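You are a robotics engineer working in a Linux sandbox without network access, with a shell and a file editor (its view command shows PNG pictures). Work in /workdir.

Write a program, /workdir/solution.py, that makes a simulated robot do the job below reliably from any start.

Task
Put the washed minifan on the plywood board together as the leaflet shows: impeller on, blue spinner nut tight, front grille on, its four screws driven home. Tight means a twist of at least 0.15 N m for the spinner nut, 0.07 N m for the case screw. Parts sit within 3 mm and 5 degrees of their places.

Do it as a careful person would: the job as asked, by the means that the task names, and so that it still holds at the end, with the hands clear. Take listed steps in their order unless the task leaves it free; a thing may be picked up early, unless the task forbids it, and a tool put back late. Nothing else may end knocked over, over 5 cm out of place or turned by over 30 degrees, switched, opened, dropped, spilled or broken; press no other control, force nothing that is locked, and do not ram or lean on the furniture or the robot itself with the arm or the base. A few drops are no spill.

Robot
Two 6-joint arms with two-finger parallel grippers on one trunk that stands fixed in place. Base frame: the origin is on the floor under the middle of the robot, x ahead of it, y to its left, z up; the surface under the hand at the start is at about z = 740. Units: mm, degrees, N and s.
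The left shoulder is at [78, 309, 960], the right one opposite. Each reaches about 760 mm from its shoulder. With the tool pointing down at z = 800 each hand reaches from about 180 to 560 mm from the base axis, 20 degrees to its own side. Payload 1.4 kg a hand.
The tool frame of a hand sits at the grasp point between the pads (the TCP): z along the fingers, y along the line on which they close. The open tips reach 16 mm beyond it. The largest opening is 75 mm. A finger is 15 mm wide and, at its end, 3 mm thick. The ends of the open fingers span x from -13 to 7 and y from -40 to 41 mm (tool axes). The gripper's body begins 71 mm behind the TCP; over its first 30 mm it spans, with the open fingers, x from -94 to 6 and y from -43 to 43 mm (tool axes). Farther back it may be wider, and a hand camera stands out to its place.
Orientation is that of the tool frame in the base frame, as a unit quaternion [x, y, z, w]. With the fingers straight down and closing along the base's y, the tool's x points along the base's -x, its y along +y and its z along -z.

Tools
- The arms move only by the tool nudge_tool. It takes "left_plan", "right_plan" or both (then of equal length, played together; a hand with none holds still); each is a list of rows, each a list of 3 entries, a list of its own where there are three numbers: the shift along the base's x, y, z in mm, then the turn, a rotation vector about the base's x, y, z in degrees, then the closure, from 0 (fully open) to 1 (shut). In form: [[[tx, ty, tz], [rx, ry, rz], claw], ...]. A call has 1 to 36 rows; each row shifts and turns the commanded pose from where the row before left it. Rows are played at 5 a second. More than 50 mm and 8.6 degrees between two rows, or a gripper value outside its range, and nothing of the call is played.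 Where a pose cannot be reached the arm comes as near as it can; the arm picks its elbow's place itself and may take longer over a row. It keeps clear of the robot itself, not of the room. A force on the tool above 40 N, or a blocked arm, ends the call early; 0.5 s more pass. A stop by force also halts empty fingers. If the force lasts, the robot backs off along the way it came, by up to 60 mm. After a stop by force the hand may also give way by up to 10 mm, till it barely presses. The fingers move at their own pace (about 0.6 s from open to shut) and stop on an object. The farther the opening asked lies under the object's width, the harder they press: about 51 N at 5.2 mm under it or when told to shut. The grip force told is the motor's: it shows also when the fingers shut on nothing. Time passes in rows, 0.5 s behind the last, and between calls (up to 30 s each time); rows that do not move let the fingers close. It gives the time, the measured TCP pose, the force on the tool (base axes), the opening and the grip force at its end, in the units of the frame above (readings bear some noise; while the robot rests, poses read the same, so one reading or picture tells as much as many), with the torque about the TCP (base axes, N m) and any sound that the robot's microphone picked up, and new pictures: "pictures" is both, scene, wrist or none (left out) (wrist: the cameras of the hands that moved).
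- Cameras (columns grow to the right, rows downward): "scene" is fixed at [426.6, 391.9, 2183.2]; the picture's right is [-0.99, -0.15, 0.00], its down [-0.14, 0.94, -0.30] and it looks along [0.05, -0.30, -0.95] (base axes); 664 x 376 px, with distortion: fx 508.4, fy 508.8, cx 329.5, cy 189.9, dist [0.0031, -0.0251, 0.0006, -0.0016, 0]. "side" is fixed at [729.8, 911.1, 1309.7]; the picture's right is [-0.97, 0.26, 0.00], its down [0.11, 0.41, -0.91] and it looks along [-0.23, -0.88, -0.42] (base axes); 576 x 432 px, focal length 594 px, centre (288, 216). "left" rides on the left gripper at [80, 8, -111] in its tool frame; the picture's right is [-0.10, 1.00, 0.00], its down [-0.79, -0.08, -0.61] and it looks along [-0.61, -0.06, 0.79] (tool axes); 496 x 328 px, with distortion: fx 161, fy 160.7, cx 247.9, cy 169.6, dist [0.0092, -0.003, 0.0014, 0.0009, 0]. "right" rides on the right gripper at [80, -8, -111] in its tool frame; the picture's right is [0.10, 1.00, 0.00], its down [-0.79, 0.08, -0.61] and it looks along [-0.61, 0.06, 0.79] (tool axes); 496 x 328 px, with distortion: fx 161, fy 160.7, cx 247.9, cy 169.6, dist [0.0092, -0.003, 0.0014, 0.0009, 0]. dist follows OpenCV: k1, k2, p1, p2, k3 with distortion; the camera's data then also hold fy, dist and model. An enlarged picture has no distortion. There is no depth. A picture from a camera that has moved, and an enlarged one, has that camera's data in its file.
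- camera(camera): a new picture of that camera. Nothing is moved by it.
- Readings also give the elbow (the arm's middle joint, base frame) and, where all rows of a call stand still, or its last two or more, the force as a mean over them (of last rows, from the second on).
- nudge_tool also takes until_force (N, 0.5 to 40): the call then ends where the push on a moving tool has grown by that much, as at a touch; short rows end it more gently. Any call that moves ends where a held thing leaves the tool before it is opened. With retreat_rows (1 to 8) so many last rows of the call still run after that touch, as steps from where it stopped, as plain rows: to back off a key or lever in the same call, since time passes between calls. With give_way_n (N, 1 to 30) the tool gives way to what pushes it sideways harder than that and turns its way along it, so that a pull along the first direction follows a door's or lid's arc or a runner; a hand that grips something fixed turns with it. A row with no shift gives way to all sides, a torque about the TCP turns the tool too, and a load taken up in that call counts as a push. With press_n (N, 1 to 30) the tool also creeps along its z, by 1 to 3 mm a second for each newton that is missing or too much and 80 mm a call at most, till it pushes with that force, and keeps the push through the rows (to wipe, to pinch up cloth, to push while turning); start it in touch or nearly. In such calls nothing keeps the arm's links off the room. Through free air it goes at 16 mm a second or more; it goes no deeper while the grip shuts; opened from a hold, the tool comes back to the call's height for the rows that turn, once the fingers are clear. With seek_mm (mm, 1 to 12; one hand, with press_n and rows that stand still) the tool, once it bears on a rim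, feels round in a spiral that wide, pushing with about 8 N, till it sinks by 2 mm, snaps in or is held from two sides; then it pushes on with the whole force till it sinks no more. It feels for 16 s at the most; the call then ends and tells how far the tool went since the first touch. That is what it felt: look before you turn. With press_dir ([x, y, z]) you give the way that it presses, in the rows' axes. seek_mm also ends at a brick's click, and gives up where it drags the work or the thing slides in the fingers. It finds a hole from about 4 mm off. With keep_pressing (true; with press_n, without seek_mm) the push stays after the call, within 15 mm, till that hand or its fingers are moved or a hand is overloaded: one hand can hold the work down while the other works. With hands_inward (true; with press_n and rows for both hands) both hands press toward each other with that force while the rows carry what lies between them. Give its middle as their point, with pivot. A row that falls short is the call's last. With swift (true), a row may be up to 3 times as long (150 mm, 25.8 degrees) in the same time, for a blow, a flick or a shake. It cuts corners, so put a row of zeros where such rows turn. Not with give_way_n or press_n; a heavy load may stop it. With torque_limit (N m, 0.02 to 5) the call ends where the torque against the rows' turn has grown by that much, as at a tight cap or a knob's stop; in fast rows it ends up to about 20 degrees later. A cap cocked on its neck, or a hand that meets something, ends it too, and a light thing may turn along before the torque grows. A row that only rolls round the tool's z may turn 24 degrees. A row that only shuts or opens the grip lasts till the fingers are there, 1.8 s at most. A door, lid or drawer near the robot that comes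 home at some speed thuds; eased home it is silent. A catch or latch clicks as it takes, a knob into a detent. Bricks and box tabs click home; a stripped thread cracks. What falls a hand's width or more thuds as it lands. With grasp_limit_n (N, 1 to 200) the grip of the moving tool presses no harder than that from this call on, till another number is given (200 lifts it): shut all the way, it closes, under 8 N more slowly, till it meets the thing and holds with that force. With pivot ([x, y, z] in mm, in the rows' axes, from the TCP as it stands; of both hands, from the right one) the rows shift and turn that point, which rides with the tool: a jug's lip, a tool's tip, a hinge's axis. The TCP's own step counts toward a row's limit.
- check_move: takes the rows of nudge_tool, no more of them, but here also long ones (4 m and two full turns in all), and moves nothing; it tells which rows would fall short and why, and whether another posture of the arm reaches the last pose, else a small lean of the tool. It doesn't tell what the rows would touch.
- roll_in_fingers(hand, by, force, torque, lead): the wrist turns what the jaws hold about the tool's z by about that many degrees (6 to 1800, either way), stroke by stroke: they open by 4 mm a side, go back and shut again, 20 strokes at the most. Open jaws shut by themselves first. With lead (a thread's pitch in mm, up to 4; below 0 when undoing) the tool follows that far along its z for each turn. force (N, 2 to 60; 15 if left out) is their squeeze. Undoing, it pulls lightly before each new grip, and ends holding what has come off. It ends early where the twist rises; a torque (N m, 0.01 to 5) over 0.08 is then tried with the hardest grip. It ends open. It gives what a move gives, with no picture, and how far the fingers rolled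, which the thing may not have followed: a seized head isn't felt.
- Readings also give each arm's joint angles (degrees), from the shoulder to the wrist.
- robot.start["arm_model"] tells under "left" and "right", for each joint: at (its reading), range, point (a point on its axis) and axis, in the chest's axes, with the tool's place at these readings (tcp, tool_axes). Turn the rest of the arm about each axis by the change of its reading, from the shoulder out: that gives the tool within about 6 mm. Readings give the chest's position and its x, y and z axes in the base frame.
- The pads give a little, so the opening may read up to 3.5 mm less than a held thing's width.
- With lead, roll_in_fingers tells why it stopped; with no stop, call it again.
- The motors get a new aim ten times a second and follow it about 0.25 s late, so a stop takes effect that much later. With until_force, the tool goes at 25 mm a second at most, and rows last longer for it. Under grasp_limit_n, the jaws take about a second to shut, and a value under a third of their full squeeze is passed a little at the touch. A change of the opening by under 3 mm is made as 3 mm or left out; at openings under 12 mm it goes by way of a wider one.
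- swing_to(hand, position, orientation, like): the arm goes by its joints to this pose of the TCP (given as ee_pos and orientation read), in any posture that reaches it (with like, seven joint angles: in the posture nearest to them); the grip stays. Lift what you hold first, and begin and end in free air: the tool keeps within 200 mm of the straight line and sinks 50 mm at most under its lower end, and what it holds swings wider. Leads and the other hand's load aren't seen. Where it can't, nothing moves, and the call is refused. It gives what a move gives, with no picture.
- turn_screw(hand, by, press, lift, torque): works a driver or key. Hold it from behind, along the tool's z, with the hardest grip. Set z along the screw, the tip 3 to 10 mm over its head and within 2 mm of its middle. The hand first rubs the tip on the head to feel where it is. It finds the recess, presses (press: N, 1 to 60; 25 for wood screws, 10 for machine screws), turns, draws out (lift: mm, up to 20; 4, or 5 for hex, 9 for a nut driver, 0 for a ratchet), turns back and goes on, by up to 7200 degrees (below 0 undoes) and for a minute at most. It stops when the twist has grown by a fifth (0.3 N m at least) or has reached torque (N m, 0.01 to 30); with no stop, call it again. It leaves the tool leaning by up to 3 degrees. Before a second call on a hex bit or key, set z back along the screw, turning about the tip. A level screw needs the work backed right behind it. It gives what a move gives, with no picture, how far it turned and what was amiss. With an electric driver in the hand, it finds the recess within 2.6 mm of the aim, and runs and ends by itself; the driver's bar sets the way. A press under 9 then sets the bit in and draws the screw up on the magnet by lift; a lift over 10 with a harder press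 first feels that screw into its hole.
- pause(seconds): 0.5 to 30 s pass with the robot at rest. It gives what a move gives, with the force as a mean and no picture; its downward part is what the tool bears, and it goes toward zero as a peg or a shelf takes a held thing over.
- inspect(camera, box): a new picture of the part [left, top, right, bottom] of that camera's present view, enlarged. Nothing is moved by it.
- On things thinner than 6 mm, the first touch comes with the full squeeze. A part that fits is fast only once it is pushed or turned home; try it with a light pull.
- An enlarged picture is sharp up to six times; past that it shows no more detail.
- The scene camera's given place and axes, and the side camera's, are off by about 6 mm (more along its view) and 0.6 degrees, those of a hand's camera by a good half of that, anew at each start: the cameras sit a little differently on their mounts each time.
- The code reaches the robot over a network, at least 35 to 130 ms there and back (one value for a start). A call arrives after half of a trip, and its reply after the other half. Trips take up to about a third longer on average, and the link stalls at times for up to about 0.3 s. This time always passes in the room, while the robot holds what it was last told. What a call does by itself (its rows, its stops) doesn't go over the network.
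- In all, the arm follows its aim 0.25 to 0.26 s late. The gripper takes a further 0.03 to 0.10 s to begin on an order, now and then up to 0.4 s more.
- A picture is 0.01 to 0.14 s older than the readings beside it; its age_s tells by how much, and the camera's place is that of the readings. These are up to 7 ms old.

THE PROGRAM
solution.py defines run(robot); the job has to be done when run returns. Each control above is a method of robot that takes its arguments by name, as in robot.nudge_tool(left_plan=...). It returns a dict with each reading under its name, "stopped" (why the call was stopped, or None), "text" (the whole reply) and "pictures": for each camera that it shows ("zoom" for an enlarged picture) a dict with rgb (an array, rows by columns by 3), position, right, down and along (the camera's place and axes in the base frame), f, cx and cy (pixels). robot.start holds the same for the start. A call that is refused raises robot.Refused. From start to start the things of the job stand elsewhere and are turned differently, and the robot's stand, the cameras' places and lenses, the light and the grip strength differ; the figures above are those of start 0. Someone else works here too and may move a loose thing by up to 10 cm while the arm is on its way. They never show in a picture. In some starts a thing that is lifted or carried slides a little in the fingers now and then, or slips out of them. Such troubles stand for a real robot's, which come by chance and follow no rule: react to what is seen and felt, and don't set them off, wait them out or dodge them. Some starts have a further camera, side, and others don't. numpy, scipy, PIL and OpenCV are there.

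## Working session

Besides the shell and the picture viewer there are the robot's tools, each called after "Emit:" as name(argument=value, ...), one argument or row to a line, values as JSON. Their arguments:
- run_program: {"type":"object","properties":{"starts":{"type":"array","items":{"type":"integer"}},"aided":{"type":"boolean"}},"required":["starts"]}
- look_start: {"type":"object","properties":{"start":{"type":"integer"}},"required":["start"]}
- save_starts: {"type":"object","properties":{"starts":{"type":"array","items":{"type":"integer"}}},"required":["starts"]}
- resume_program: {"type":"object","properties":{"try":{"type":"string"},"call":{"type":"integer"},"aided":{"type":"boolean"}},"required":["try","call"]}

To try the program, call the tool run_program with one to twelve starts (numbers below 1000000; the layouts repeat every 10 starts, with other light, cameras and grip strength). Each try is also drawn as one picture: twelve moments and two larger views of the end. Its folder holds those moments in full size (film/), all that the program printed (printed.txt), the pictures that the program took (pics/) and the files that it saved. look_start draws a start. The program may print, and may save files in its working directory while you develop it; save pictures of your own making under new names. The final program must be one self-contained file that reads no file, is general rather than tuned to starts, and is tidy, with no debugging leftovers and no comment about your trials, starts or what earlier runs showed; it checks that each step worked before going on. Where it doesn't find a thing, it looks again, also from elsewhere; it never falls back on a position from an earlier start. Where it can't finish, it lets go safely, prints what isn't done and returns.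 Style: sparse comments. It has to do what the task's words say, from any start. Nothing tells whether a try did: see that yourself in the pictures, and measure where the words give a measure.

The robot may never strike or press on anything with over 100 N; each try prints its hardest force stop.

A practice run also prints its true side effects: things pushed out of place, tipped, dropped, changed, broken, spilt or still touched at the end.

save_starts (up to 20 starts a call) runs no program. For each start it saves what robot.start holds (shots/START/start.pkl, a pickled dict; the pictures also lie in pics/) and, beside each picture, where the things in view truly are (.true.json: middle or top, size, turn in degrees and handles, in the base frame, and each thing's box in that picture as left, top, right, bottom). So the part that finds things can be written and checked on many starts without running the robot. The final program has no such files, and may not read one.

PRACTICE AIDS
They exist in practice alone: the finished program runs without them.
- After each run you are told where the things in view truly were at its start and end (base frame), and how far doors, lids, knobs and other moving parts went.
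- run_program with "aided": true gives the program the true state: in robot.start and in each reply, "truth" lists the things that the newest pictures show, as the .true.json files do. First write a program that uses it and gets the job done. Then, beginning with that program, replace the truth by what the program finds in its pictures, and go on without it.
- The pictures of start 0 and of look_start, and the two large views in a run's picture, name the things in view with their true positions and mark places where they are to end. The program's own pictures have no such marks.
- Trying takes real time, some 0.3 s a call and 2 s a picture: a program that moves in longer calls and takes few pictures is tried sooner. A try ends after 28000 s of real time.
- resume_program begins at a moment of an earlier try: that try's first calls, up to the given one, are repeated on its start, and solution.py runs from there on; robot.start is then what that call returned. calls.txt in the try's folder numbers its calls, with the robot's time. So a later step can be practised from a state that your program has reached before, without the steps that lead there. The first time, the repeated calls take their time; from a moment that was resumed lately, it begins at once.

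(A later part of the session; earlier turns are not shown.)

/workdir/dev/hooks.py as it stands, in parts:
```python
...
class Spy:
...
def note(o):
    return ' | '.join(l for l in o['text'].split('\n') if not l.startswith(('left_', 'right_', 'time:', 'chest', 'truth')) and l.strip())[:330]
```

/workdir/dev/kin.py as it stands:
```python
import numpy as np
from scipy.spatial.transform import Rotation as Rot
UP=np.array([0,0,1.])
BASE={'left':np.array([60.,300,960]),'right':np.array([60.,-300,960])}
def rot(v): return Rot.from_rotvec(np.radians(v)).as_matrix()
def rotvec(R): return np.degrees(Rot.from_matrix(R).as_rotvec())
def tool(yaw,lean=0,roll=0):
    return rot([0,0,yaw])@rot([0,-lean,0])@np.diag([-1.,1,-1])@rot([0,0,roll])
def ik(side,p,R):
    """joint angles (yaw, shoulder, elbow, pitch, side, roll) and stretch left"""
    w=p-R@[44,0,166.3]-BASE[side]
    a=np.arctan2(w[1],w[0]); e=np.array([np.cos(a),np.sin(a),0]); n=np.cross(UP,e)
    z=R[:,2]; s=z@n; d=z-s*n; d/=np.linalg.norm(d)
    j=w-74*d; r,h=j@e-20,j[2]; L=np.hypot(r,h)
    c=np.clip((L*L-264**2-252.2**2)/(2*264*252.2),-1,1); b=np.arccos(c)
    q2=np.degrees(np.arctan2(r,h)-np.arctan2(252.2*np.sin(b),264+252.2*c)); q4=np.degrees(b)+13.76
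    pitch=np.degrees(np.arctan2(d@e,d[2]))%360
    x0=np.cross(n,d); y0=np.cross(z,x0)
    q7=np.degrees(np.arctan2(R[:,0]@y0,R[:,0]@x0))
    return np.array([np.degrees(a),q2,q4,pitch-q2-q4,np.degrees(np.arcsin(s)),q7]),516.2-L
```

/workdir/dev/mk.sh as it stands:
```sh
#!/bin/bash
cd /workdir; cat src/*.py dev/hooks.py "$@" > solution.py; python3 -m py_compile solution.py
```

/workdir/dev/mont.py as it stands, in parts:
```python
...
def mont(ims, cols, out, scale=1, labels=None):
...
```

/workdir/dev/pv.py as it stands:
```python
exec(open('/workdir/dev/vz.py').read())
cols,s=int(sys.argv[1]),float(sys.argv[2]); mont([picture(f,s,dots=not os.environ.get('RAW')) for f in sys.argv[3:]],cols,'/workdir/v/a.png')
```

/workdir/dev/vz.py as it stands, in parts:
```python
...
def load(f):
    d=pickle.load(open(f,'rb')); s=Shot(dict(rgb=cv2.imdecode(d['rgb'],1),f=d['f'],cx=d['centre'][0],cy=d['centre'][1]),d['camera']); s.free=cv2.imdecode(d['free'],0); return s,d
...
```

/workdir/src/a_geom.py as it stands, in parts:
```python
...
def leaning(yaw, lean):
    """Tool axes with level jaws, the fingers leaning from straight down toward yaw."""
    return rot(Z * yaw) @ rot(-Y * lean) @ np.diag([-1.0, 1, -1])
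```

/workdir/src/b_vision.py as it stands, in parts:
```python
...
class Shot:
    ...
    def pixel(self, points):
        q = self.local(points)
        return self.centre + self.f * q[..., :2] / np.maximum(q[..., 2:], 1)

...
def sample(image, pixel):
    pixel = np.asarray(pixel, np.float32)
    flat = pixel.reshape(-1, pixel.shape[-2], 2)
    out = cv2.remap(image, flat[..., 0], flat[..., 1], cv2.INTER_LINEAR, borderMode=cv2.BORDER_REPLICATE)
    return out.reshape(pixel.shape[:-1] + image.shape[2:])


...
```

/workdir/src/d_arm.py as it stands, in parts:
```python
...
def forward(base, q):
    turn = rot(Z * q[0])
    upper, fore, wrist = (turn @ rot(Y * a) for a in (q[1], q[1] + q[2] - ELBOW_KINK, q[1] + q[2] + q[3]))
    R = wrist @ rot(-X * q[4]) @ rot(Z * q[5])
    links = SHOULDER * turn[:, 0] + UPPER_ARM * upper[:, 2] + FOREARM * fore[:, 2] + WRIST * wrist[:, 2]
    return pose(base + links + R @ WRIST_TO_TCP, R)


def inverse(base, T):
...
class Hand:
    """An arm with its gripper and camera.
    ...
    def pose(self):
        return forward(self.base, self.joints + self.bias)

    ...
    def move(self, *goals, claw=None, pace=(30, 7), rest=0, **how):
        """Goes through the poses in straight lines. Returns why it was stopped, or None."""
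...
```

View /workdir/start0/pics/000_scene.png

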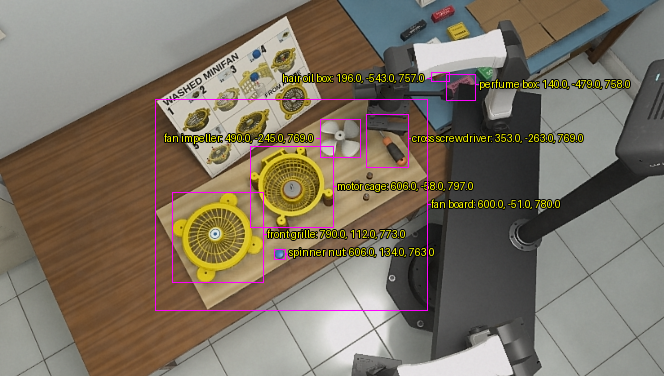

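```bash
cd /workdir && cat dev/meas.py dev/mont.py && ls runs/009_start*/ && RAW=1 python3 dev/pv.py 4 0.8 runs/009_start0/drv*.pkl runs/009_start2/drv*.pkl runs/009_start3/drv*.pkl && cat runs/009_start2/log.txt | cut -c1-260 | tail -30
```

```text
import sys,json,pickle,glob,cv2
sys.path.insert(0,'/workdir/dev')
from kin import *
from mont import mont
from scipy.optimize import least_squares
np.set_printoptions(precision=2,suppress=True,linewidth=170)
def loadz(path):
    j=json.load(open(path[:-4]+'.json')); j={k:(np.array(v) if isinstance(v,list) else v) for k,v in j.items()}
    j['rgb']=cv2.imread(path)[...,::-1]; return j
def proj(pic,P):
    d=np.asarray(P,float)-pic['position']; z=d@pic['along']
    return np.stack([pic['cx']+pic['f']*(d@pic['right'])/z,pic['cy']+pic['f']*(d@pic['down'])/z],-1)
def ray(pic,u,v): return pic['along']+pic['right']*(u-pic['cx'])/pic['f']+pic['down']*(v-pic['cy'])/pic['f']
def profile(pic,c,half,z0,z1,s):
    """picture redrawn on the upright plane through c that faces the camera"""
    d=np.array(c,float)-pic['position']; e=np.cross(d,UP); e/=np.linalg.norm(e)
    a,z=np.meshgrid(np.arange(-half,half,1/s),np.arange(z1,z0,-1/s))
    uv=proj(pic,np.array([c[0],c[1],0])+a[...,None]*e+z[...,None]*UP).astype(np.float32)
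    im=cv2.remap(np.ascontiguousarray(pic['rgb'][...,::-1]),uv[...,0],uv[...,1],cv2.INTER_CUBIC)
    st=5 if s>8 else 10
    for k in range(int(z0)//st*st,int(z1),st):
        y=int((z1-k)*s); cv2.line(im,(0,y),(12,y),(255,0,255)); cv2.putText(im,str(k),(13,y+4),0,.35,(255,0,255)); im[y:y+1,::8]=(255,0,255)
    for k in range(-int(half)//st*st,int(half),st):
        x=int((k+half)*s); im[::8,max(x,0):max(x,0)+1]=(255,0,255)
    print('elev',np.degrees(np.arcsin(-d[2]/np.linalg.norm(d))))
    return im
from scipy.ndimage import map_coordinates, gaussian_filter
def circ(c,r,n,a0=0,a1=360):
    a=np.radians(np.linspace(a0,a1,n,endpoint=False)+(a1-a0)/n/2); o=np.c_[np.cos(a),np.sin(a),0*a]
    return np.array(c)+r*o,o
def place(x,P): return P@rot(x[3:6]).T+x[:3]
def edges(pic,P,O,L,G):
    uv=proj(pic,P); t=proj(pic,P+np.cross(UP,O)*.1)-uv; n=np.c_[t[:,1],-t[:,0]]; n/=np.linalg.norm(n,axis=1)[:,None]
    s=np.arange(-L-1,L+1.01,.5); q=uv[:,None]+n[:,None]*s[:,None]
    v=np.stack([map_coordinates(G[...,k],[q[...,1],q[...,0]],order=1,cval=np.nan) for k in range(3)],-1)
    g=np.nan_to_num(np.linalg.norm(v[:,2:]-v[:,:-2],axis=2)); s=s[1:-1]
    pk=(g[:,1:-1]>=g[:,:-2])&(g[:,1:-1]>g[:,2:])
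    sc=np.where(pk,np.minimum(g[:,1:-1],25)*np.exp(-.5*(s[1:-1]/(L*.6))**2),0); k=sc.argmax(1)+1; i=np.arange(len(k))
    a,b,c=g[i,k-1],g[i,k],g[i,k+1]; d=s[k]+.25*(a-c)/np.minimum(a-2*b+c,-1e-6)
    return uv+n*d[:,None],n,sc.max(1)>5
def bundle(pics,poses,model,par,free,Ls=(6,4,3,2,2,1.5)):
    Gs=[gaussian_filter(p['rgb'].astype(float),(.6,.6,0)) for p in pics]; poses=np.array(poses,float); par=dict(par)
    for it,L in enumerate(Ls):
        fr=free if it else []
        cams=[(p['position']-x[:3])@rot(x[3:]) for p,x in zip(pics,poses)]
        P,O=model(par)[:2]; obs=[]
        for p,x,G,cam in zip(pics,poses,Gs,cams):
            e,n,ok=edges(p,place(x,P),O@rot(x[3:]).T,L,G)
            face=model(par)[2]; ok&=face*np.einsum('ij,ij->i',cam-P,O)>=0
            obs.append((e,n,ok))
        def res(z):
            pr=dict(par); pr.update(zip(fr,z)); P=model(pr)[0]; X=z[len(fr):].reshape(-1,6)
            return np.concatenate([((proj(p,place(x,P))-e)*n).sum(1)[ok] for p,x,(e,n,ok) in zip(pics,X,obs)])
        r=least_squares(res,np.r_[[par[k] for k in fr],poses.ravel()],loss='cauchy',f_scale=L/5,max_nfev=12)
        par.update(zip(fr,r.x)); poses=r.x[len(fr):].reshape(-1,6)
    print('median res',np.median(abs(r.fun)),{k:round(float(v),2) for k,v in par.items()})
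    return poses,par
def draw(pic,x,P,s=2):
    im=cv2.resize(np.ascontiguousarray(pic['rgb'][...,::-1]),None,fx=s,fy=s,interpolation=cv2.INTER_CUBIC)
    for u,v in (proj(pic,place(x,P))+.5)*s-.5: cv2.circle(im,(int(u*16),int(v*16)),14,(255,0,255),-1,cv2.LINE_AA,4)
    return im
def pnp(pic,x0,P,uv):
    return least_squares(lambda x:np.r_[(proj(pic,place(x,np.array(P,float)))-uv).ravel(),(x-x0)*1e-3],x0).x
def join(parts):
    return np.vstack([p[0][0] for p in parts]),np.vstack([p[0][1] for p in parts]),np.concatenate([[p[1]]*len(p[0][0]) for p in parts])
import cv2, numpy as np, sys
def mont(ims, cols, out, scale=1, labels=None):
    ims=[cv2.imread(i) if isinstance(i,str) else i for i in ims]
    ims=[cv2.resize(i,None,fx=scale,fy=scale,interpolation=cv2.INTER_AREA if scale<1 else cv2.INTER_CUBIC) if scale!=1 else i.copy() for i in ims]
    h=max(i.shape[0] for i in ims); w=max(i.shape[1] for i in ims)
    rows=(len(ims)+cols-1)//cols
    M=np.zeros((rows*h,cols*w,3),np.uint8)
    for k,i in enumerate(ims):
        if labels: cv2.putText(i,str(labels[k]),(4,16),0,0.55,(255,0,255),2)
        M[k//cols*h:k//cols*h+i.shape[0],k%cols*w:k%cols*w+i.shape[1]]=i
    cv2.imwrite(out,M)
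if __name__=='__main__':
    import os
    mont(sys.argv[4:],int(sys.argv[2]),sys.argv[1],float(sys.argv[3]),[os.path.basename(a)[:-4] for a in sys.argv[4:]])
runs/009_start0/:
calls.txt
drv0.pkl
drv1.pkl
drv2.pkl
drv3.pkl
f001_cage.pkl
f002_cage.pkl
f003_cage.pkl
f004_cage.pkl
f005_cage.pkl
f006_cage.pkl
f007_cage.pkl
f008_cage.pkl
f009_cage.pkl
f010_cage.pkl
f011_cage.pkl
f012_cage.pkl
f013_open_fingers.pkl
f014_cage.pkl
f015_cage.pkl
f016_holders.pkl
f017_cage.pkl
film
film.png
imp4.pkl
imp5.pkl
imp6.pkl
imp7.pkl
log.txt
pics
printed.txt
solution.py
stiff.npy

runs/009_start2/:
calls.txt
drv0.pkl
drv1.pkl
drv2.pkl
drv3.pkl
f001_cage.pkl
f002_cage.pkl
f003_cage.pkl
f004_cage.pkl
f005_cage.pkl
f006_cage.pkl
f007_cage.pkl
f008_cage.pkl
f009_cage.pkl
f010_cage.pkl
f011_cage.pkl
f012_cage.pkl
f013_open_fingers.pkl
f014_cage.pkl
f015_cage.pkl
f016_holders.pkl
f017_cage.pkl
film
film.png
imp4.pkl
imp5.pkl
imp6.pkl
imp7.pkl
log.txt
pics
printed.txt
solution.py
stiff.npy

runs/009_start3/:
calls.txt
drv0.pkl
drv1.pkl
drv2.pkl
drv3.pkl
f001_cage.pkl
f002_cage.pkl
f003_cage.pkl
f004_cage.pkl
f005_cage.pkl
f006_cage.pkl
f007_cage.pkl
f008_cage.pkl
f009_cage.pkl
f010_cage.pkl
f011_cage.pkl
f012_cage.pkl
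f013_open_fingers.pkl
f014_cage.pkl
f015_cage.pkl
f016_holders.pkl
f017_cage.pkl
film
film.png
imp4.pkl
imp5.pkl
imp6.pkl
imp7.pkl
log.txt
pics
printed.txt
solution.py
stiff.npy

runs/009_start4/:
calls.txt
drv0.pkl
drv1.pkl
drv2.pkl
drv3.pkl
f001_cage.pkl
f002_cage.pkl
f003_cage.pkl
f004_cage.pkl
f005_cage.pkl
f006_cage.pkl
f007_cage.pkl
f008_cage.pkl
f009_cage.pkl
f010_cage.pkl
f011_cage.pkl
f012_cage.pkl
f013_open_fingers.pkl
f014_cage.pkl
f015_cage.pkl
f016_holders.pkl
f017_cage.pkl
film
film.png
imp4.pkl
imp5.pkl
imp6.pkl
imp7.pkl
log.txt
pics
printed.txt
solution.py
stiff.npy
#5 travel t17.1 r at [ 127.02 -296.12  120.11] err [-0.34 -1.02  0.1 ] [ 0.11  0.11 -0.15] F [1.4 1.  0.2] M [-0.03, -0.01, 0.02] gap 75.0 0.1 
    f013_open_fingers score 0.91 n 104 off [ 0.95  5.7  -4.82 -0.02 -0.09  0.03] 0.1s
#7 travel t20.3 r at [-13.56 -81.6  129.05] err [-0.37 -3.48  1.22] [ 0.27 -0.04  0.24] F [-2.2 -2.4 -1. ] M [0.0, -0.04, 0.02] gap 75.0 0.1 
    f014_cage score 0.92 n 356 off [-0.61 -0.84  3.32  0.87  0.09 -0.07] 0.6s
#9 travel t24.1 r at [ 62.13 -55.22 129.46] err [ 0.57 -1.36  1.58] [ 0.47 -0.17 -0.44] F [-2.1 -1.1 -1.2] M [0.01, 0.01, 0.01] gap 75.0 0.1 
    f015_cage score 0.84 n 351 off [-0.13 -0.44 -3.72 -0.58 -0.37  0.18] 0.6s
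board [538.88  85.22 836.4 ] -76.34608729497582 [-0.29  0.56 -0.04 -0.4   2.17 -1.25]
way [  30. -120.    0.]
#11 travel t27.9 r at [ 187.99 -107.93   45.01] err [ 0.22 -2.68  1.11] [ 0.07 -0.02  0.04] F [-0.6 -0.5  0.2] M [-0.01, -0.02, 0.01] gap 38.1 0.0 
    f016_holders score 0.74 n 112 off [ 3.69  0.86 -2.27  0.12 -0.04  0.08] 0.2s
#13 travel t30.0 r at [ 180.74 -127.18  -34.63] err [ 1.13 -2.12  1.32] [ 0.24  0.02 -0.47] F [ 0.1  0.2 -0.5] M [-0.01, 0.02, 0.0] gap 38.1 0.1 
#14 slide_board t31.9 r at [ 180.3  -127.14  -69.05] err [ 1.04 -1.66  1.91] [ 0.2   0.13 -0.35] F [-2.2 -2.   3.8] M [-0.05, -0.07, -0.02] gap 38.1 0.0 
#15 slide_board t33.5 r at [ 178.08 -127.43  -69.13] err [0.24 0.44 1.81] [0.43 0.16 0.28] F [-1.9  0.8  3.2] M [-0.3, -0.15, 0.06] gap 17.7 59.1 
#16 slide_board t38.5 r at [ 202.35 -228.66  -66.85] err [16.89 10.1   2.29] [ 2.48 -3.84 -0.11] F [ 5.7  6.9 -5.3] M [-0.4, -0.26, -0.07] gap 17.5 59.4 
#17 slide_board t40.3 r at [ 206.5  -243.48  -67.29] err [20.35 12.58  4.13] [ 3.15 -4.84  0.1 ] F [ 6.8  7.2 -4. ] M [-0.38, -0.21, -0.11] gap 17.3 59.0 
#18 relax t41.1 r at [ 205.52 -241.19  -66.86] err [2.  1.5 0.4] [ 0.58 -0.62  0.12] F [-0.7  2.8 -2. ] M [-0.37, -0.32, 0.01] gap 17.3 58.8 
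#19 slide_board t42.5 r at [ 206.08 -241.84  -66.76] err [1.5 0.8 0.5] [ 0.52 -0.49 -0.25] F [0. 1. 0.] M [0.01, -0.01, 0.0] gap 37.4 0.1 
#20 slide_board t44.1 r at [ 205.42 -241.9   -17.22] err [-0.18  0.58 -0.47] [ 0.13 -0.23  0.15] F [-0.4  0.7 -0.9] M [0.02, -0.06, 0.03] gap 37.4 0.0 
#21 travel t47.4 r at [  7.09 -39.82 146.85] err [-0.37 -0.55  0.14] [ 0.21 -0.19 -0.29] F [-3.1 -1.  -0.8] M [0.02, -0.01, 0.02] gap 37.4 0.0 
    f017_cage score 0.94 n 347 off [17.63 22.99 -0.14  0.   -0.17 -6.77] 0.9s
left over [ 0.56 21.79  0.21 -0.01 -0.01 -4.88] ([460.0, 14.0, 780.0], -83.0)
#23 travel t52.0 r at [314.69  11.4   41.54] err [ 0.12 -1.11  0.5 ] [ 0.28 -0.26 -0.07] F [-0.5 -0.6  0.8] M [-0.03, -0.01, -0.04] gap 75.0 0.0 
#25 travel t55.3 r at [298.38  -5.53  22.67] err [0.37 1.25 1.  ] [ 0.02 -0.19  0.21] F [-0.2  0.3  0.4] M [-0.01, 0.02, -0.01] gap 75.0 0.0 
#27 travel t60.0 r at [329.56 -27.94  24.43] err [ 0.95 -0.31  2.76] [-0.   -0.17 -0.34] F [0.1 0.5 0.2] M [-0.03, 0.0, 0.02] gap 75.0 0.0 
#29 travel t63.6 r at [306.15 -39.93  18.54] err [0.12 0.9  1.95] [-0.09 -0.31  0.29] F [-0.2  0.9  1.3] M [0.01, 0.03, 0.0] gap 75.0 0.0 
#31 travel t66.5 r at [198.11  64.18  51.2 ] err [0.32 0.6  2.53] [ 0.19 -0.38 -0.05] F [-2.3 -0.1 -0.4] M [-0.04, 0.01, -0.02] gap 75.0 0.0 
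#33 travel t69.8 r at [185.35  66.95  28.21] err [-0.33  1.15 -0.44] [-0.11 -0.4   0.23] F [-0.1  0.2  0.4] M [0.03, 0.01, -0.01] gap 75.0 0.1 
#35 travel t74.6 r at [222.79  51.66  29.61] err [-0.17 -2.15  0.89] [ 0.24  0.06 -0.14] F [ 2.1 -0.3  1.1] M [-0.04, 0.05, -0.01] gap 75.0 0.1 
#37 travel t77.9 r at [201.5   38.09  26.08] err [2.2 0.7 2.5] [ 0.22 -0.1  -0.1 ] F [-0.2 -0.4  0.4] M [0.01, 0.05, 0.01] gap 75.0 0.0 
[('fan impeller', [561.0, -184.0, 769.0], [135.0, 135.0, 30.0]), ('front grille', [435.0, 265.0, 773.0], [203.0, 203.0, 39.0]), ('spinner nut', [308.0, 106.0, 763.0], [28.0, 27.0, 19.0]), ('case screw', [356.0, -174.0, 773.0], [9.0, 9.0, 19.0]), ('case screw',
```

View /workdir/v/a.png

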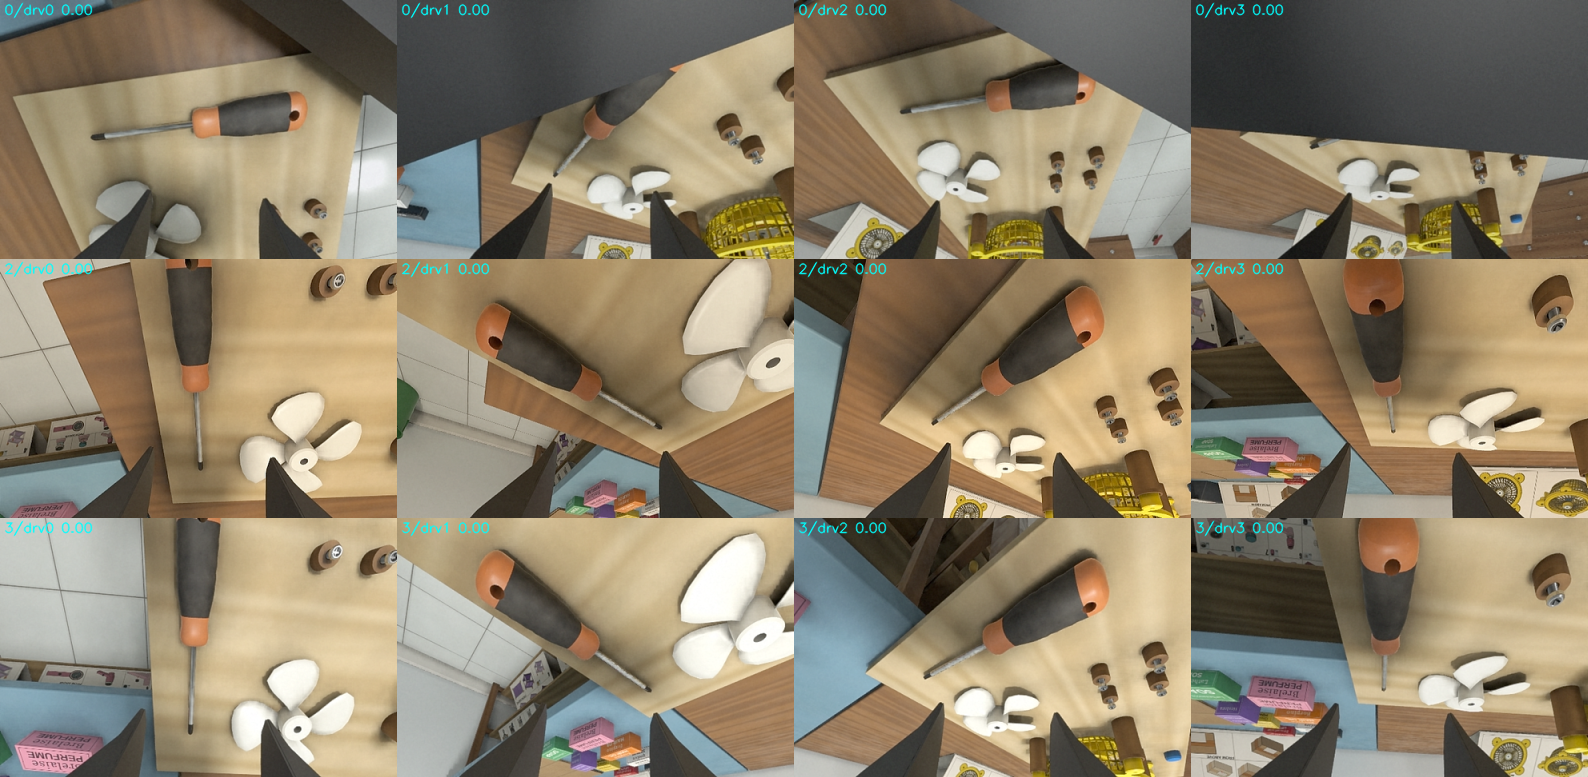

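```bash
cd /workdir && ls runs/002_start4/pics runs/003_start0/pics | head -80; cat dev/e1.py; ls v
```

```text
runs/002_start4/pics:
000_left.json
000_left.png
000_right.json
000_right.png
000_scene.json
000_scene.png
000_side.json
000_side.png
001_zoom.json
001_zoom.png
002_zoom.json
002_zoom.png
003_zoom.json
003_zoom.png
004_zoom.json
004_zoom.png
005_zoom.json
005_zoom.png
006_zoom.json
006_zoom.png
007_zoom.json
007_zoom.png
008_zoom.json
008_zoom.png
009_zoom.json
009_zoom.png
010_zoom.json
010_zoom.png
011_zoom.json
011_zoom.png
012_zoom.json
012_zoom.png
013_zoom.json
013_zoom.png
014_zoom.json
014_zoom.png
015_zoom.json
015_zoom.png
016_zoom.json
016_zoom.png
017_zoom.json
017_zoom.png
018_zoom.json
018_zoom.png
019_zoom.json
019_zoom.png
020_zoom.json
020_zoom.png
021_zoom.json
021_zoom.png
022_zoom.json
022_zoom.png

runs/003_start0/pics:
000_left.json
000_left.png
000_right.json
000_right.png
000_scene.json
000_scene.png
000_side.json
000_side.png
001_right.json
001_right.png
002_zoom.json
002_zoom.png
004_right.json
004_right.png
005_zoom.json
005_zoom.png
007_right.json
007_right.png
008_zoom.json
008_zoom.png
011_right.json
011_right.png
012_zoom.json
012_zoom.png
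014_right.json
def run(robot):
    A=Arm(robot,'right'); th=truth(robot.start)
    c=np.array(th['motor cage']['centre']); yaw=th['motor cage']['yaw']; Rb=rot([0,0,yaw])
    A.snap('f_open'); A.snap('f_open_z',[165,130,331,240])
    A.go(claw=1,still=3); A.snap('f_shut'); A.snap('f_shut_z',[206,130,290,186]); 
    A.go(claw=.6,still=3); A.snap('f_mid');A.snap('f_mid_z',[206,130,290,186]); 
    boss=c+Rb@[76,-84,0]; boss[2]=832
    R=tool(24,15)
    o=A.go(boss+[0,0,90],R,claw=.3,still=1); print(o['text'])
    A.snap('over'); A.snap('over_z',[165,110,331,220])
    A.go(boss+[0,0,40],R,still=1)
    A.snap('over2'); A.snap('over2_z',[165,110,331,220])
    for dz in [-1,-1,-1,-1,1,1,1,1]: A.go(A.cp+[0,0,dz])
    for d in [-1,-1,-1,-1,1,1,1,1]: A.go(A.cp+[d,0,0])
    for d in [-1,-1,-1,-1,1,1,1,1]: A.go(A.cp+[0,d,0])
    print(robot.check_move(right_plan=[[[200,100,0],[0,0,0],0]])['text'])
a.png
b.png
c.png
cage.pkl
fit0.pkl
fit13.pkl
fit4.pkl
fit7.pkl
gr0.pkl
```

```bash
cd /workdir && python3 - <<'E'
import sys,glob,cv2
sys.path.insert(0,'dev')
from mont import mont
f=sorted(glob.glob('runs/002_start4/pics/0*_zoom.png'))
mont(f,6,'v/a.png',0.35,[x[-12:-9] for x in f])
E
```

```text
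(no output)
```

View /workdir/v/a.png

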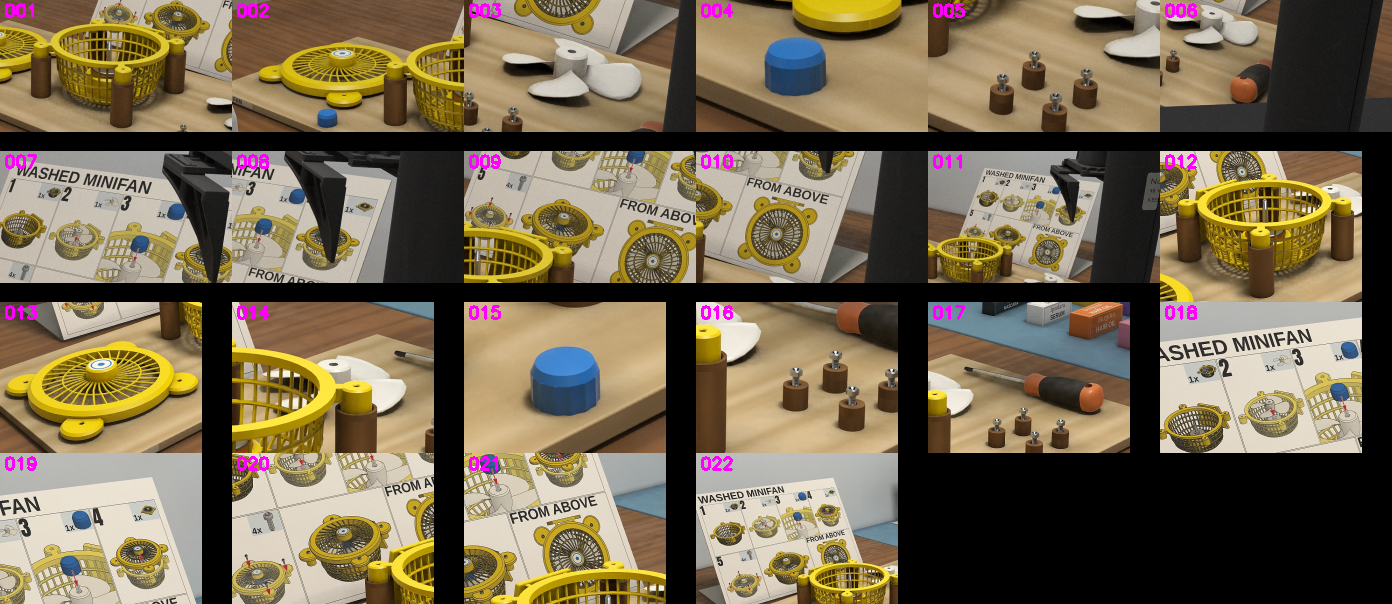

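```bash
cd /workdir && cat > dev/t6.py <<'E'
exec(open('/workdir/dev/vz.py').read())
ims=[]
for f,z in [('runs/009_start0/drv0.pkl',-73),('runs/009_start2/drv1.pkl',-73),('runs/009_start3/drv1.pkl',-73),('runs/009_start3/drv2.pkl',-73),('runs/009_start4/drv0.pkl',-73)]:
    s,d=load(f); k=5
    y,x=np.meshgrid(np.arange(-130,120,1/k),np.arange(295,355,1/k))
    P=np.dstack([x,y,0*x+z]); im=np.ascontiguousarray(sample(s.rgb,s.pixel(P))[...,::-1].astype(np.uint8))
    for yy in range(-130,120,10):
        im[::6,(yy+130)*k]=(255,0,255); cv2.putText(im,str(yy),((yy+130)*k-8,10),0,.33,(255,255,0))
    for xx in range(300,355,10): im[(xx-295)*k,::6]=(255,0,255)
    print(s.camera[:3,3]); ims.append(im[30:270])
    ims[-1][:12]=im[:12]
mont(ims,1,'v/a.png')
E
python3 dev/t6.py; python3 -c "
import json
for k in (0,2):
  for t in json.load(open(f'/workdir/shots/{k}/pics/000_scene.true.json')) if isinstance(json.load(open(f'/workdir/shots/{k}/pics/000_scene.true.json')),list) else json.load(open(f'/workdir/shots/{k}/pics/000_scene.true.json')).values(): print(t)
" | cut -c1-300 | head -20
```

```text
[339.9   -8.84 157.45]
[207.05 -79.66  87.08]
[217.46 -92.81  86.68]
[ 430.59 -100.04   87.08]
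[338.39 -11.52 158.07]
0.0
[{'name': 'fan impeller', 'centre': [490.0, -245.0, 769.0], 'size': [135.0, 135.0, 30.0], 'yaw': -139.0, 'tilt': 0, 'foot_top_z': [754.0, 784.0], 'box': [320, 119, 360, 157]}, {'name': 'front grille', 'centre': [790.0, 112.0, 773.0], 'size': [203.0, 203.0, 39.0], 'yaw': -139.0, 'tilt': 0, 'foot_top_
0.0
[{'name': 'fan impeller', 'centre': [661.0, -109.0, 769.0], 'size': [135.0, 135.0, 30.0], 'yaw': -76.0, 'tilt': 0, 'foot_top_z': [754.0, 784.0], 'box': [359, 256, 429, 326]}, {'name': 'front grille', 'centre': [480.0, 321.0, 773.0], 'size': [203.0, 203.0, 39.0], 'yaw': -76.0, 'tilt': 0, 'foot_top_z'
```

View /workdir/v/a.png

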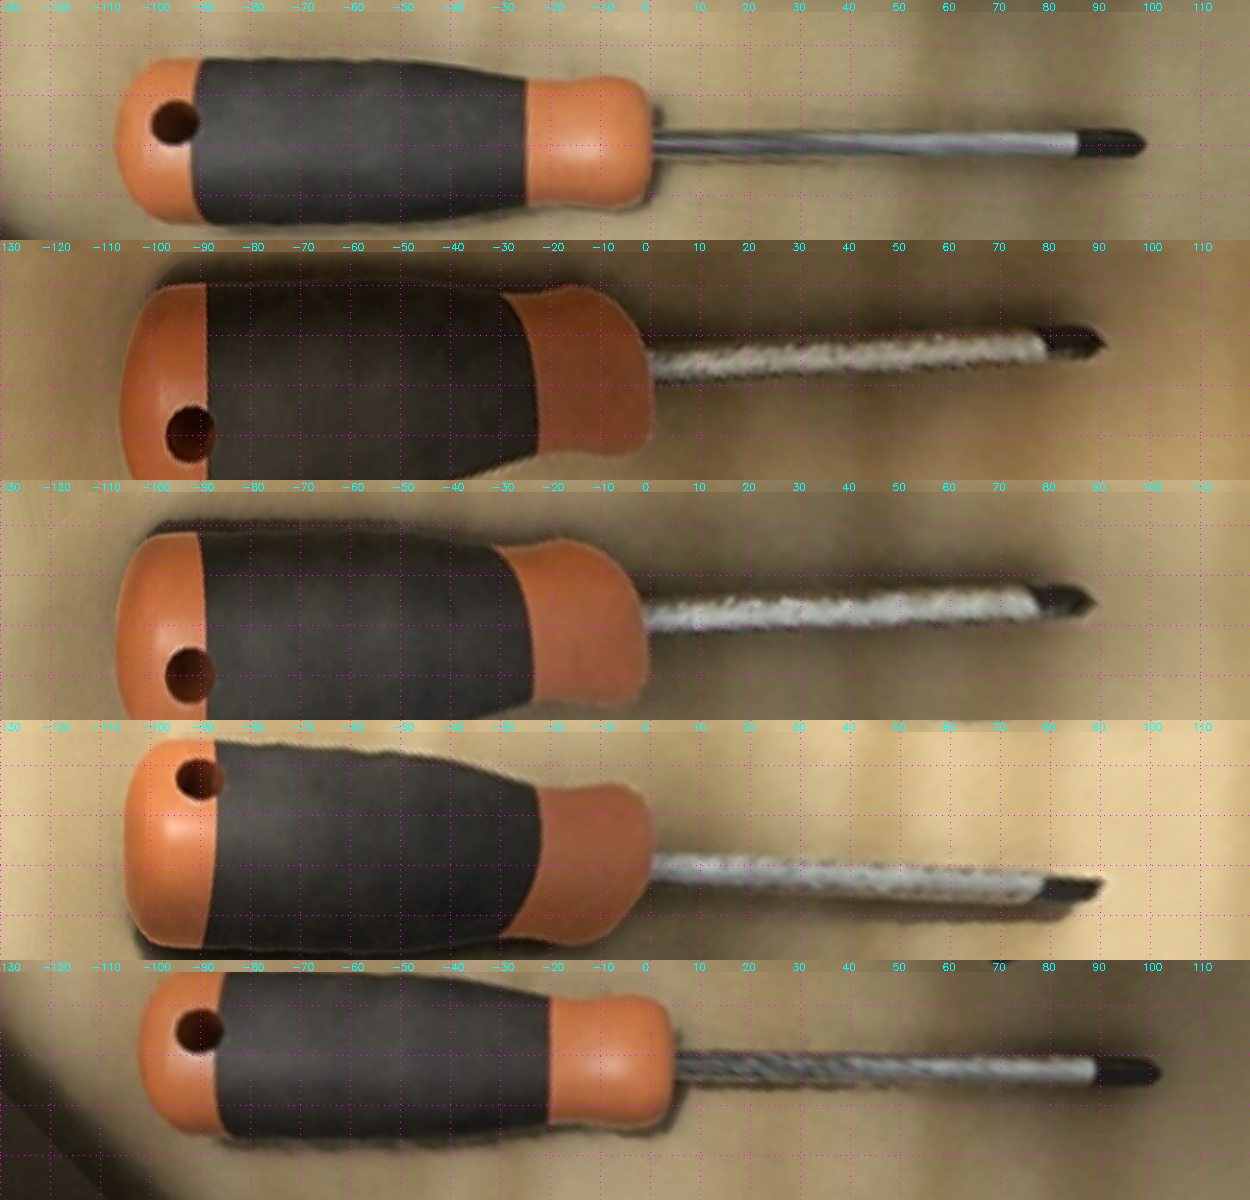

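```bash
cd /workdir && cat > dev/t7.py <<'E'
import numpy as np,glob
np.set_printoptions(precision=2,suppress=True,linewidth=190)
for f in sorted(glob.glob('/workdir/runs/009*/stiff.npy')):
    S=np.load(f); e,t,q=S[:,:6],S[:,6:12],S[:,12:]
    d=np.diff(q,axis=0); e=e[1:]; t=t[1:]
    ok=abs(e).max(1)<1.2
    print(f)
    for j in range(6):
        p=ok&(d[:,j]>1); m=ok&(d[:,j]<-1)
        print(j,'+',e[p,j].round(2),'-',e[m,j].round(2))
E
python3 dev/t7.py; sed -n 1,40p runs/010_start7/log.txt | cut -c1-220; grep -n "joint" -m3 runs/009_start0/printed.txt | cut -c1-300
```

```text
/workdir/runs/009_start0/stiff.npy
0 + [ 0.12  0.04 -0.08 -0.05  0.14  0.18 -0.15] - [0.05 0.07 0.03]
1 + [0.54 0.17 0.17 0.39] - [ 0.64 -0.01  0.59  0.54  0.48  0.37]
2 + [-0.43 -0.69  0.22  0.   -0.04 -0.62 -0.68 -0.22 -0.1 ] - [-0.85 -0.74]
3 + [] - [ 0.66  0.26 -0.47 -0.24 -0.03  0.13  0.11  0.52 -0.53]
4 + [-0.05  0.27  0.07  0.31] - [-0.24 -0.18 -0.28  0.07]
5 + [ 0.2  -0.07  0.08  0.34  0.04] - [-0.22 -0.28 -0.48  0.04]
/workdir/runs/009_start2/stiff.npy
0 + [-0.1   0.19  0.4   0.02 -0.16 -0.15 -0.03 -0.21  0.05] - [0.23 0.33 0.23 0.02 0.34]
1 + [0.14 0.18 0.69 0.44 0.52] - [ 0.2   0.75  0.17  0.06  0.15  0.2   0.38  0.44  0.15 -0.13]
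2 + [-0.17 -1.14 -0.31  0.04  0.22 -0.03  0.34 -0.13 -0.98 -0.07  0.77] - [-0.07 -0.31 -1.18 -0.67 -0.42]
3 + [0.05 0.51 0.76 0.5  0.31] - [-0.04 -0.03  0.89 -0.14 -0.44  1.01  0.09 -0.27  0.07  0.91 -0.14 -0.49]
4 + [-0.17  0.07 -0.29] - [-0.12  0.05 -0.01  0.    0.23 -0.12]
5 + [ 0.35 -0.26  0.05  0.18  0.09 -0.15] - [-0.36 -0.35 -0.33  0.13]
/workdir/runs/009_start3/stiff.npy
0 + [ 0.14 -0.07  0.16  0.01  0.    0.15  0.8  -0.1 ] - [0.16 0.78 0.18]
1 + [0.16 0.04 0.49 0.36 0.52] - [-0.43  0.35  0.88  0.47  0.76  0.83  0.19  0.59]
2 + [-0.03  0.49 -0.23 -0.28 -0.26 -0.46 -0.63 -0.32  0.03 -0.13] - [ 0.19 -0.61 -0.8 ]
3 + [-0.25  0.15 -0.08] - [-0.3   0.12 -0.11 -0.08  1.02  0.09  0.07 -0.41 -0.32 -0.55]
4 + [-0.4   0.25] - [-0.04 -0.29 -0.21 -0.13  0.16 -0.49 -0.22]
5 + [0.04 0.2  0.23 0.14 0.34 0.71 0.25] - [ 0.    0.71 -0.01]
/workdir/runs/009_start4/stiff.npy
0 + [ 0.1   0.09 -0.03  0.09  0.05  0.23  0.34] - [ 0.16 -0.03  0.16]
1 + [ 0.2   0.48  0.37  0.33 -0.23] - [ 0.48 -0.07  0.59 -0.07 -0.34 -0.46]
2 + [-0.58 -0.56 -0.55 -0.53  0.19 -0.05  0.01  0.45  0.14] - [-0.28  0.36]
3 + [0.67 0.57] - [ 0.21  0.55  0.46 -0.25 -0.27 -0.08  0.48  0.32]
4 + [ 0.12  0.04 -0.06] - [-0.3  -0.67 -0.51 -0.5 ]
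5 + [0.02 0.8  0.49 0.55] - [-0.4   0.18 -0.31 -0.1   0.24]
#1 travel t4.2 r at [290.22  10.85 -45.7 ] err [ 0.79 -0.38  1.3 ] [-0.15  0.08 -0.38] F [-0.7  0.7  1.6] M [0.02, 0.03, -0.03] gap 0.0 36.0  right joints allow a turn about the tool's z of: [120.0, -120.0]
#2 run t9.3 r at [288.08  20.31 -82.8 ] err [10.49 -0.08  9.2 ] [-0.24 -2.9  -0.43] F [-0.2  0.3  6.2] M [-0.03, -0.06, -0.02] gap 0.0 36.0  right joints allow a turn about the tool's z of: [120.0, -120.0]
time: 9.3
left_ee_pos: [284.6, 423.9, 1000.3]
left_orientation: [-0.002, 1.0, 0.005, -0.002]
left_ft_force: [0.7, 0.0, 0.7]
left_moment: [0.0, 0.02, 0.01]
left_finger_gap: 75.0
left_grasp_force: 0.1
left_joint angles: [-24.4, 5.1, 0.0, 94.7, 80.1, 90.6, -24.2]
left_elbow: [100.1, 318.0, 1223.1]
right_ee_pos: [546.4, -296.4, 758.2]
right_orientation: [-0.001, 0.914, -0.002, 0.406]
right_ft_force: [-0.2, 0.3, 6.2]
right_moment: [-0.03, -0.06, -0.02]
right_finger_gap: 0.0
right_grasp_force: 36.0
right_joint angles: [0.5, 41.1, 0.0, 117.9, -26.9, 90.4, 0.2]
right_elbow: [254.1, -298.1, 1158.9]
right joints allow a turn about the tool's z of: [120.0, -120.0]
chest position: [0.1, 0.0, 960.2]
chest axes: [[1.0, 0.0, 0.0001], [0.0, 1.0, 0.0], [-0.0001, 0.0, 1.0]]
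#3 run t10.5 r at [288.37  20.37 -76.  ] err [ 0.  -0.3 -1.2] [ 0.1  -0.26  0.05] F [-1.   0.1 -0.8] M [-0.01, -0.01, 0.01] gap 0.0 35.8  right joints allow a turn about the tool's z of: [120.0, -120.0]
#4 run t11.5 r at [288.57  19.9  -80.2 ] err [-0.5 -0.4 -0.4] [ 0.   -0.26  0.  ] F [-0.9 -0.9  1.2] M [0.01, 0.0, -0.04] gap 0.0 35.8  right joints allow a turn about the tool's z of: [120.0, -120.0]
#5 run t12.4 r at [288.49  20.8  -81.9 ] err [ 0.4 -0.5 -0.1] [ 0.1  -0.41  0.05] F [-1.4  0.6  0.2] M [0.01, -0.01, -0.02] gap 0.0 37.1  right joints allow a turn about the tool's z of: [120.0, -120.0]
#6 run t13.4 r at [288.4   21.29 -82.  ] err [ 0.9 -0.5  0.8] [ 0.1  -0.62  0.05] F [ 0.7 -0.1  0.7] M [0.0, 0.01, -0.01] gap 0.0 36.5  right joints allow a turn about the tool's z of: [120.0, -120.0]
#7 run t14.3 r at [288.2   21.76 -82.3 ] err [ 1.4 -0.4  1.5] [ 0.1  -0.87  0.05] F [-2.1 -0.4  1.4] M [0.02, 0.0, 0.0] gap 0.0 36.2  right joints allow a turn about the tool's z of: [120.0, -120.0]
#8 run t15.3 r at [287.8   23.31 -82.2 ] err [ 3.  -0.3  2.6] [ 0.1  -1.28  0.05] F [-1.4 -0.7  1.6] M [0.0, -0.01, -0.02] gap 0.0 36.6  right joints allow a turn about the tool's z of: [120.0, -120.0]
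#9 run t16.3 r at [287.73  25.24 -82.7 ] err [ 4.9 -0.6  4.1] [ 0.05 -1.79 -0.1 ] F [-2.  -0.3  2.3] M [-0.02, -0.04, 0.02] gap 0.0 36.1  right joints allow a turn about the tool's z of: [120.0, -120.0]
#10 run t17.2 r at [287.23  26.77 -83.3 ] err [ 6.5 -0.4  5.5] [ 0.05 -2.26 -0.1 ] F [-1.4  1.1  3.4] M [-0.03, -0.04, -0.01] gap 0.0 36.1  right joints allow a turn about the tool's z of: [120.0, -120.0]
#11 run t19.4 r at [287.23  26.77 -83.3 ] err [ 6.5 -0.4  5.5] [ 0.05 -2.26 -0.1 ] F [-1.5 -0.6  2.6] M [0.0, -0.03, -0.01] gap 0.0 36.2  right joints allow a turn about the tool's z of: [120.0, -120.0]
#12 run t21.6 r at [287.23  26.77 -83.3 ] err [ 6.5 -0.4  5.5] [ 0.05 -2.26 -0.1 ] F [-0.8  0.3  3.7] M [0.03, -0.08, 0.0] gap 0.0 36.5  right joints allow a turn about the tool's z of: [120.0, -120.0]
#13 run t22.5 r at [286.82  26.79 -82.8 ] err [6.6 0.  4. ] [ 0.1  -2.26  0.05] F [0.4 0.2 1. ] M [0.03, -0.08, -0.02] gap 0.0 36.4  right joints allow a turn about the tool's z of: [120.0, -120.0]
#14 run t23.5 r at [287.32  24.24 -82.4 ] err [4.  0.  2.4] [ 0.1  -1.74  0.05] F [ 1.  -0.3 -0.3] M [0.02, -0.01, -0.01] gap 0.0 36.2  right joints allow a turn about the tool's z of: [120.0, -120.0]
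#15 run t24.4 r at [287.92  23.74 -82.  ] err [ 3.4 -0.5  0.8] [ 0.05 -1.38 -0.1 ] F [-0.6 -0.1  0. ] M [0.0, 0.0, 0.0] gap 0.0 36.4  right joints allow a turn about the tool's z of: [120.0, -120.0]
#16 run t25.4 r at [288.11  21.74 -81.5 ] err [ 1.4 -0.3 -0.7] [ 0.1  -0.77  0.05] F [-0.4  0.2 -0.1] M [-0.02, -0.01, 0.0] gap 0.0 36.0  right joints allow a turn about the tool's z of: [120.0, -120.0]
#17 run t26.3 r at [288.74  20.03 -79.8 ] err [-0.4 -0.6 -2. ] [ 0.05 -0.36 -0.1 ] F [ 0.5 -0.2 -1.7] M [0.03, -0.04, 0.01] gap 0.0 36.8  right joints allow a turn about the tool's z of: [120.0, -120.0]
#18 run t27.3 r at [288.49  20.29 -25.2 ] err [-0.1 -0.4 -2.4] [-0.   -0.26  0.  ] F [ 0.3  0.2 -1.9] M [-0.01, -0.06, 0.02] gap 0.0 36.6  right joints allow a turn about the tool's z of: [120.0, -120.0]
#19 travel t31.5 r at [289.89  10.48 -47.  ] err [0.49 0.02 0.  ] [-0.02 -0.26 -0.01] F [-0.3  0.2  1.4] M [0.01, 0.03, 0.01] gap 0.0 36.3  right joints allow a turn about the tool's z of: [170.0, -60.0]
#20 run t36.6 r at [284.32  26.   -76.6 ] err [0. 0. 0.] [-0. -0. -0.] F [1.1 0.5 0.8] M [-0.01, 0.01, 0.01] gap 0.0 36.1 stopped in row 23 (right hand): the force on the tool changed by as much as was asked; the command
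```

```bash
cd /workdir && python3 - <<'E'
import re
p='dev/hooks.py'; s=open(p).read()
s=s.replace("('left_', 'right_', 'time:', 'chest', 'truth')","('left_', 'right_', 'time:', 'chest', 'truth', 'left joints', 'right joints')")
open(p,'w').write(s)
E
cat > dev/e9.py <<'E'
def run(robot):
    robot=Spy(robot); R=Hand(robot,'right')
    T=pose((560,-250,930),leaning(20,38)); R.move(T,rest=1)
    q0=inverse(R.base,T); D=[]
    for v in [*np.arange(.1,.81,.1),*np.arange(.7,-.81,-.1),*np.arange(-.7,.01,.1)]:
        R.move(forward(R.base,q0+v)); D.append(np.r_[v,R.joints-q0,R.force,R.reply['right_moment']])
    np.save('ramp.npy',D)
    D=[]; rng=np.random.default_rng(1)
    for k in range(10):
        R.move(forward(R.base,q0+rng.normal(0,3,6))); R.move(T,pace=(4,1)); a=R.joints-q0
        R.move(*[forward(R.base,q0+v) for v in (.6,.6,-.5,-.5,.4,.4,-.3,-.3,.2,.2,-.1,-.1,0)]); D.append(np.r_[a,R.joints-q0])
    np.save('dith.npy',D)
    D=[]
    for k in range(3):
        for a in (-45,-22,0,22,45,22,0,-22):
            G=pose(T[:3,3],leaning(10+a,38)); R.move(G,pace=(4,8)); D.append(np.r_[a,R.pose[:3,3]-G[:3,3],R.joints-inverse(R.base,G),R.reply['right_moment']])
    np.save('swing.npy',D)
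E
dev/mk.sh dev/e9.py
```

```text
(no output)
```

Emit:
run_program(
  starts=[2,13],
  aided=true,
)

```text
start 2: the program ran to its end; ended at 128 s after 87 calls; force stops 0; side effects: none; picture: runs/011_start2/film.png
truly, at the start (base frame, mm): fan impeller middle [661.0, -109.0, 769.0], turned -76.0 degrees; front grille middle [480.0, 321.0, 773.0], turned -76.0 degrees; spinner nut middle [377.0, 149.0, 763.0], turned -9.0 degrees; case screw middle [458.0, -122.0, 773.0], turned -76.0 degrees; case screw middle [517.0, -154.0, 773.0], turned -76.0 degrees; case screw middle [469.0, -166.0, 773.0], turned -76.0 degrees; cross screwdriver middle [615.0, -238.0, 769.0], turned 14.0 degrees; motor cage middle [547.0, 80.0, 797.0], turned -76.0 degrees; fan board middle [539.0, 78.0, 780.0], turned -76.0 degrees
truly, at the end (base frame, mm): fan impeller middle [661.0, -109.0, 769.0], turned -76.0 degrees; front grille middle [480.0, 321.0, 773.0], turned -76.0 degrees; spinner nut middle [377.0, 149.0, 763.0], turned -9.0 degrees; case screw middle [458.0, -122.0, 773.0], turned -76.0 degrees; case screw middle [517.0, -154.0, 773.0], turned -76.0 degrees; case screw middle [469.0, -166.0, 773.0], turned -76.0 degrees; cross screwdriver middle [615.0, -238.0, 769.0], turned 14.0 degrees; perfume box middle [710.0, -526.0, 758.0], turned -79.0 degrees; motor cage middle [547.0, 80.0, 797.0], turned -76.0 degrees; fan board middle [539.0, 78.0, 780.0], turned -76.0 degrees; hair oil box middle [793.0, -506.0, 757.0], turned -74.0 degrees; serum box middle [875.0, -486.0, 755.0], turned -73.0 degrees

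start 13: the program ran to its end; ended at 130 s after 87 calls; force stops 0; side effects: none; picture: runs/011_start13/film.png
truly, at the start (base frame, mm): fan impeller middle [656.0, -107.0, 769.0], turned -95.0 degrees; front grille middle [625.0, 358.0, 773.0], turned -95.0 degrees; spinner nut middle [477.0, 247.0, 763.0], turned -95.0 degrees; case screw middle [510.0, -57.0, 773.0], turned -95.0 degrees; case screw middle [460.0, -53.0, 773.0], turned -95.0 degrees; case screw middle [506.0, -102.0, 773.0], turned -95.0 degrees; case screw middle [456.0, -97.0, 773.0], turned -95.0 degrees; perfume box middle [566.0, -517.0, 758.0], turned -98.0 degrees; soap box middle [555.0, -636.0, 754.0], turned -91.0 degrees; cross screwdriver middle [570.0, -214.0, 769.0], turned -5.0 degrees
truly, at the end (base frame, mm): fan impeller middle [656.0, -107.0, 769.0], turned -95.0 degrees; front grille middle [625.0, 358.0, 773.0], turned -95.0 degrees; spinner nut middle [477.0, 247.0, 763.0], turned -95.0 degrees; case screw middle [510.0, -57.0, 773.0], turned -95.0 degrees; case screw middle [460.0, -53.0, 773.0], turned -95.0 degrees; case screw middle [506.0, -102.0, 773.0], turned -95.0 degrees; case screw middle [456.0, -97.0, 773.0], turned -95.0 degrees; cross screwdriver middle [570.0, -214.0, 769.0], turned -5.0 degrees; perfume box middle [566.0, -517.0, 758.0], turned -98.0 degrees; hair oil box middle [651.0, -525.0, 757.0], turned -93.0 degrees; serum box middle [735.0, -533.0, 755.0], turned -92.0 degrees; motor cage middle [610.0, 109.0, 797.0], turned -95.0 degrees; fan board middle [601.0, 110.0, 780.0], turned -95.0 degrees; soap box middle [555.0, -636.0, 754.0], turned -91.0 degrees; mascara box middle [820.0, -541.0, 751.0], turned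 -90.0 degrees; night cream box middle [639.0, -644.0, 760.0], turned -88.0 degrees
```

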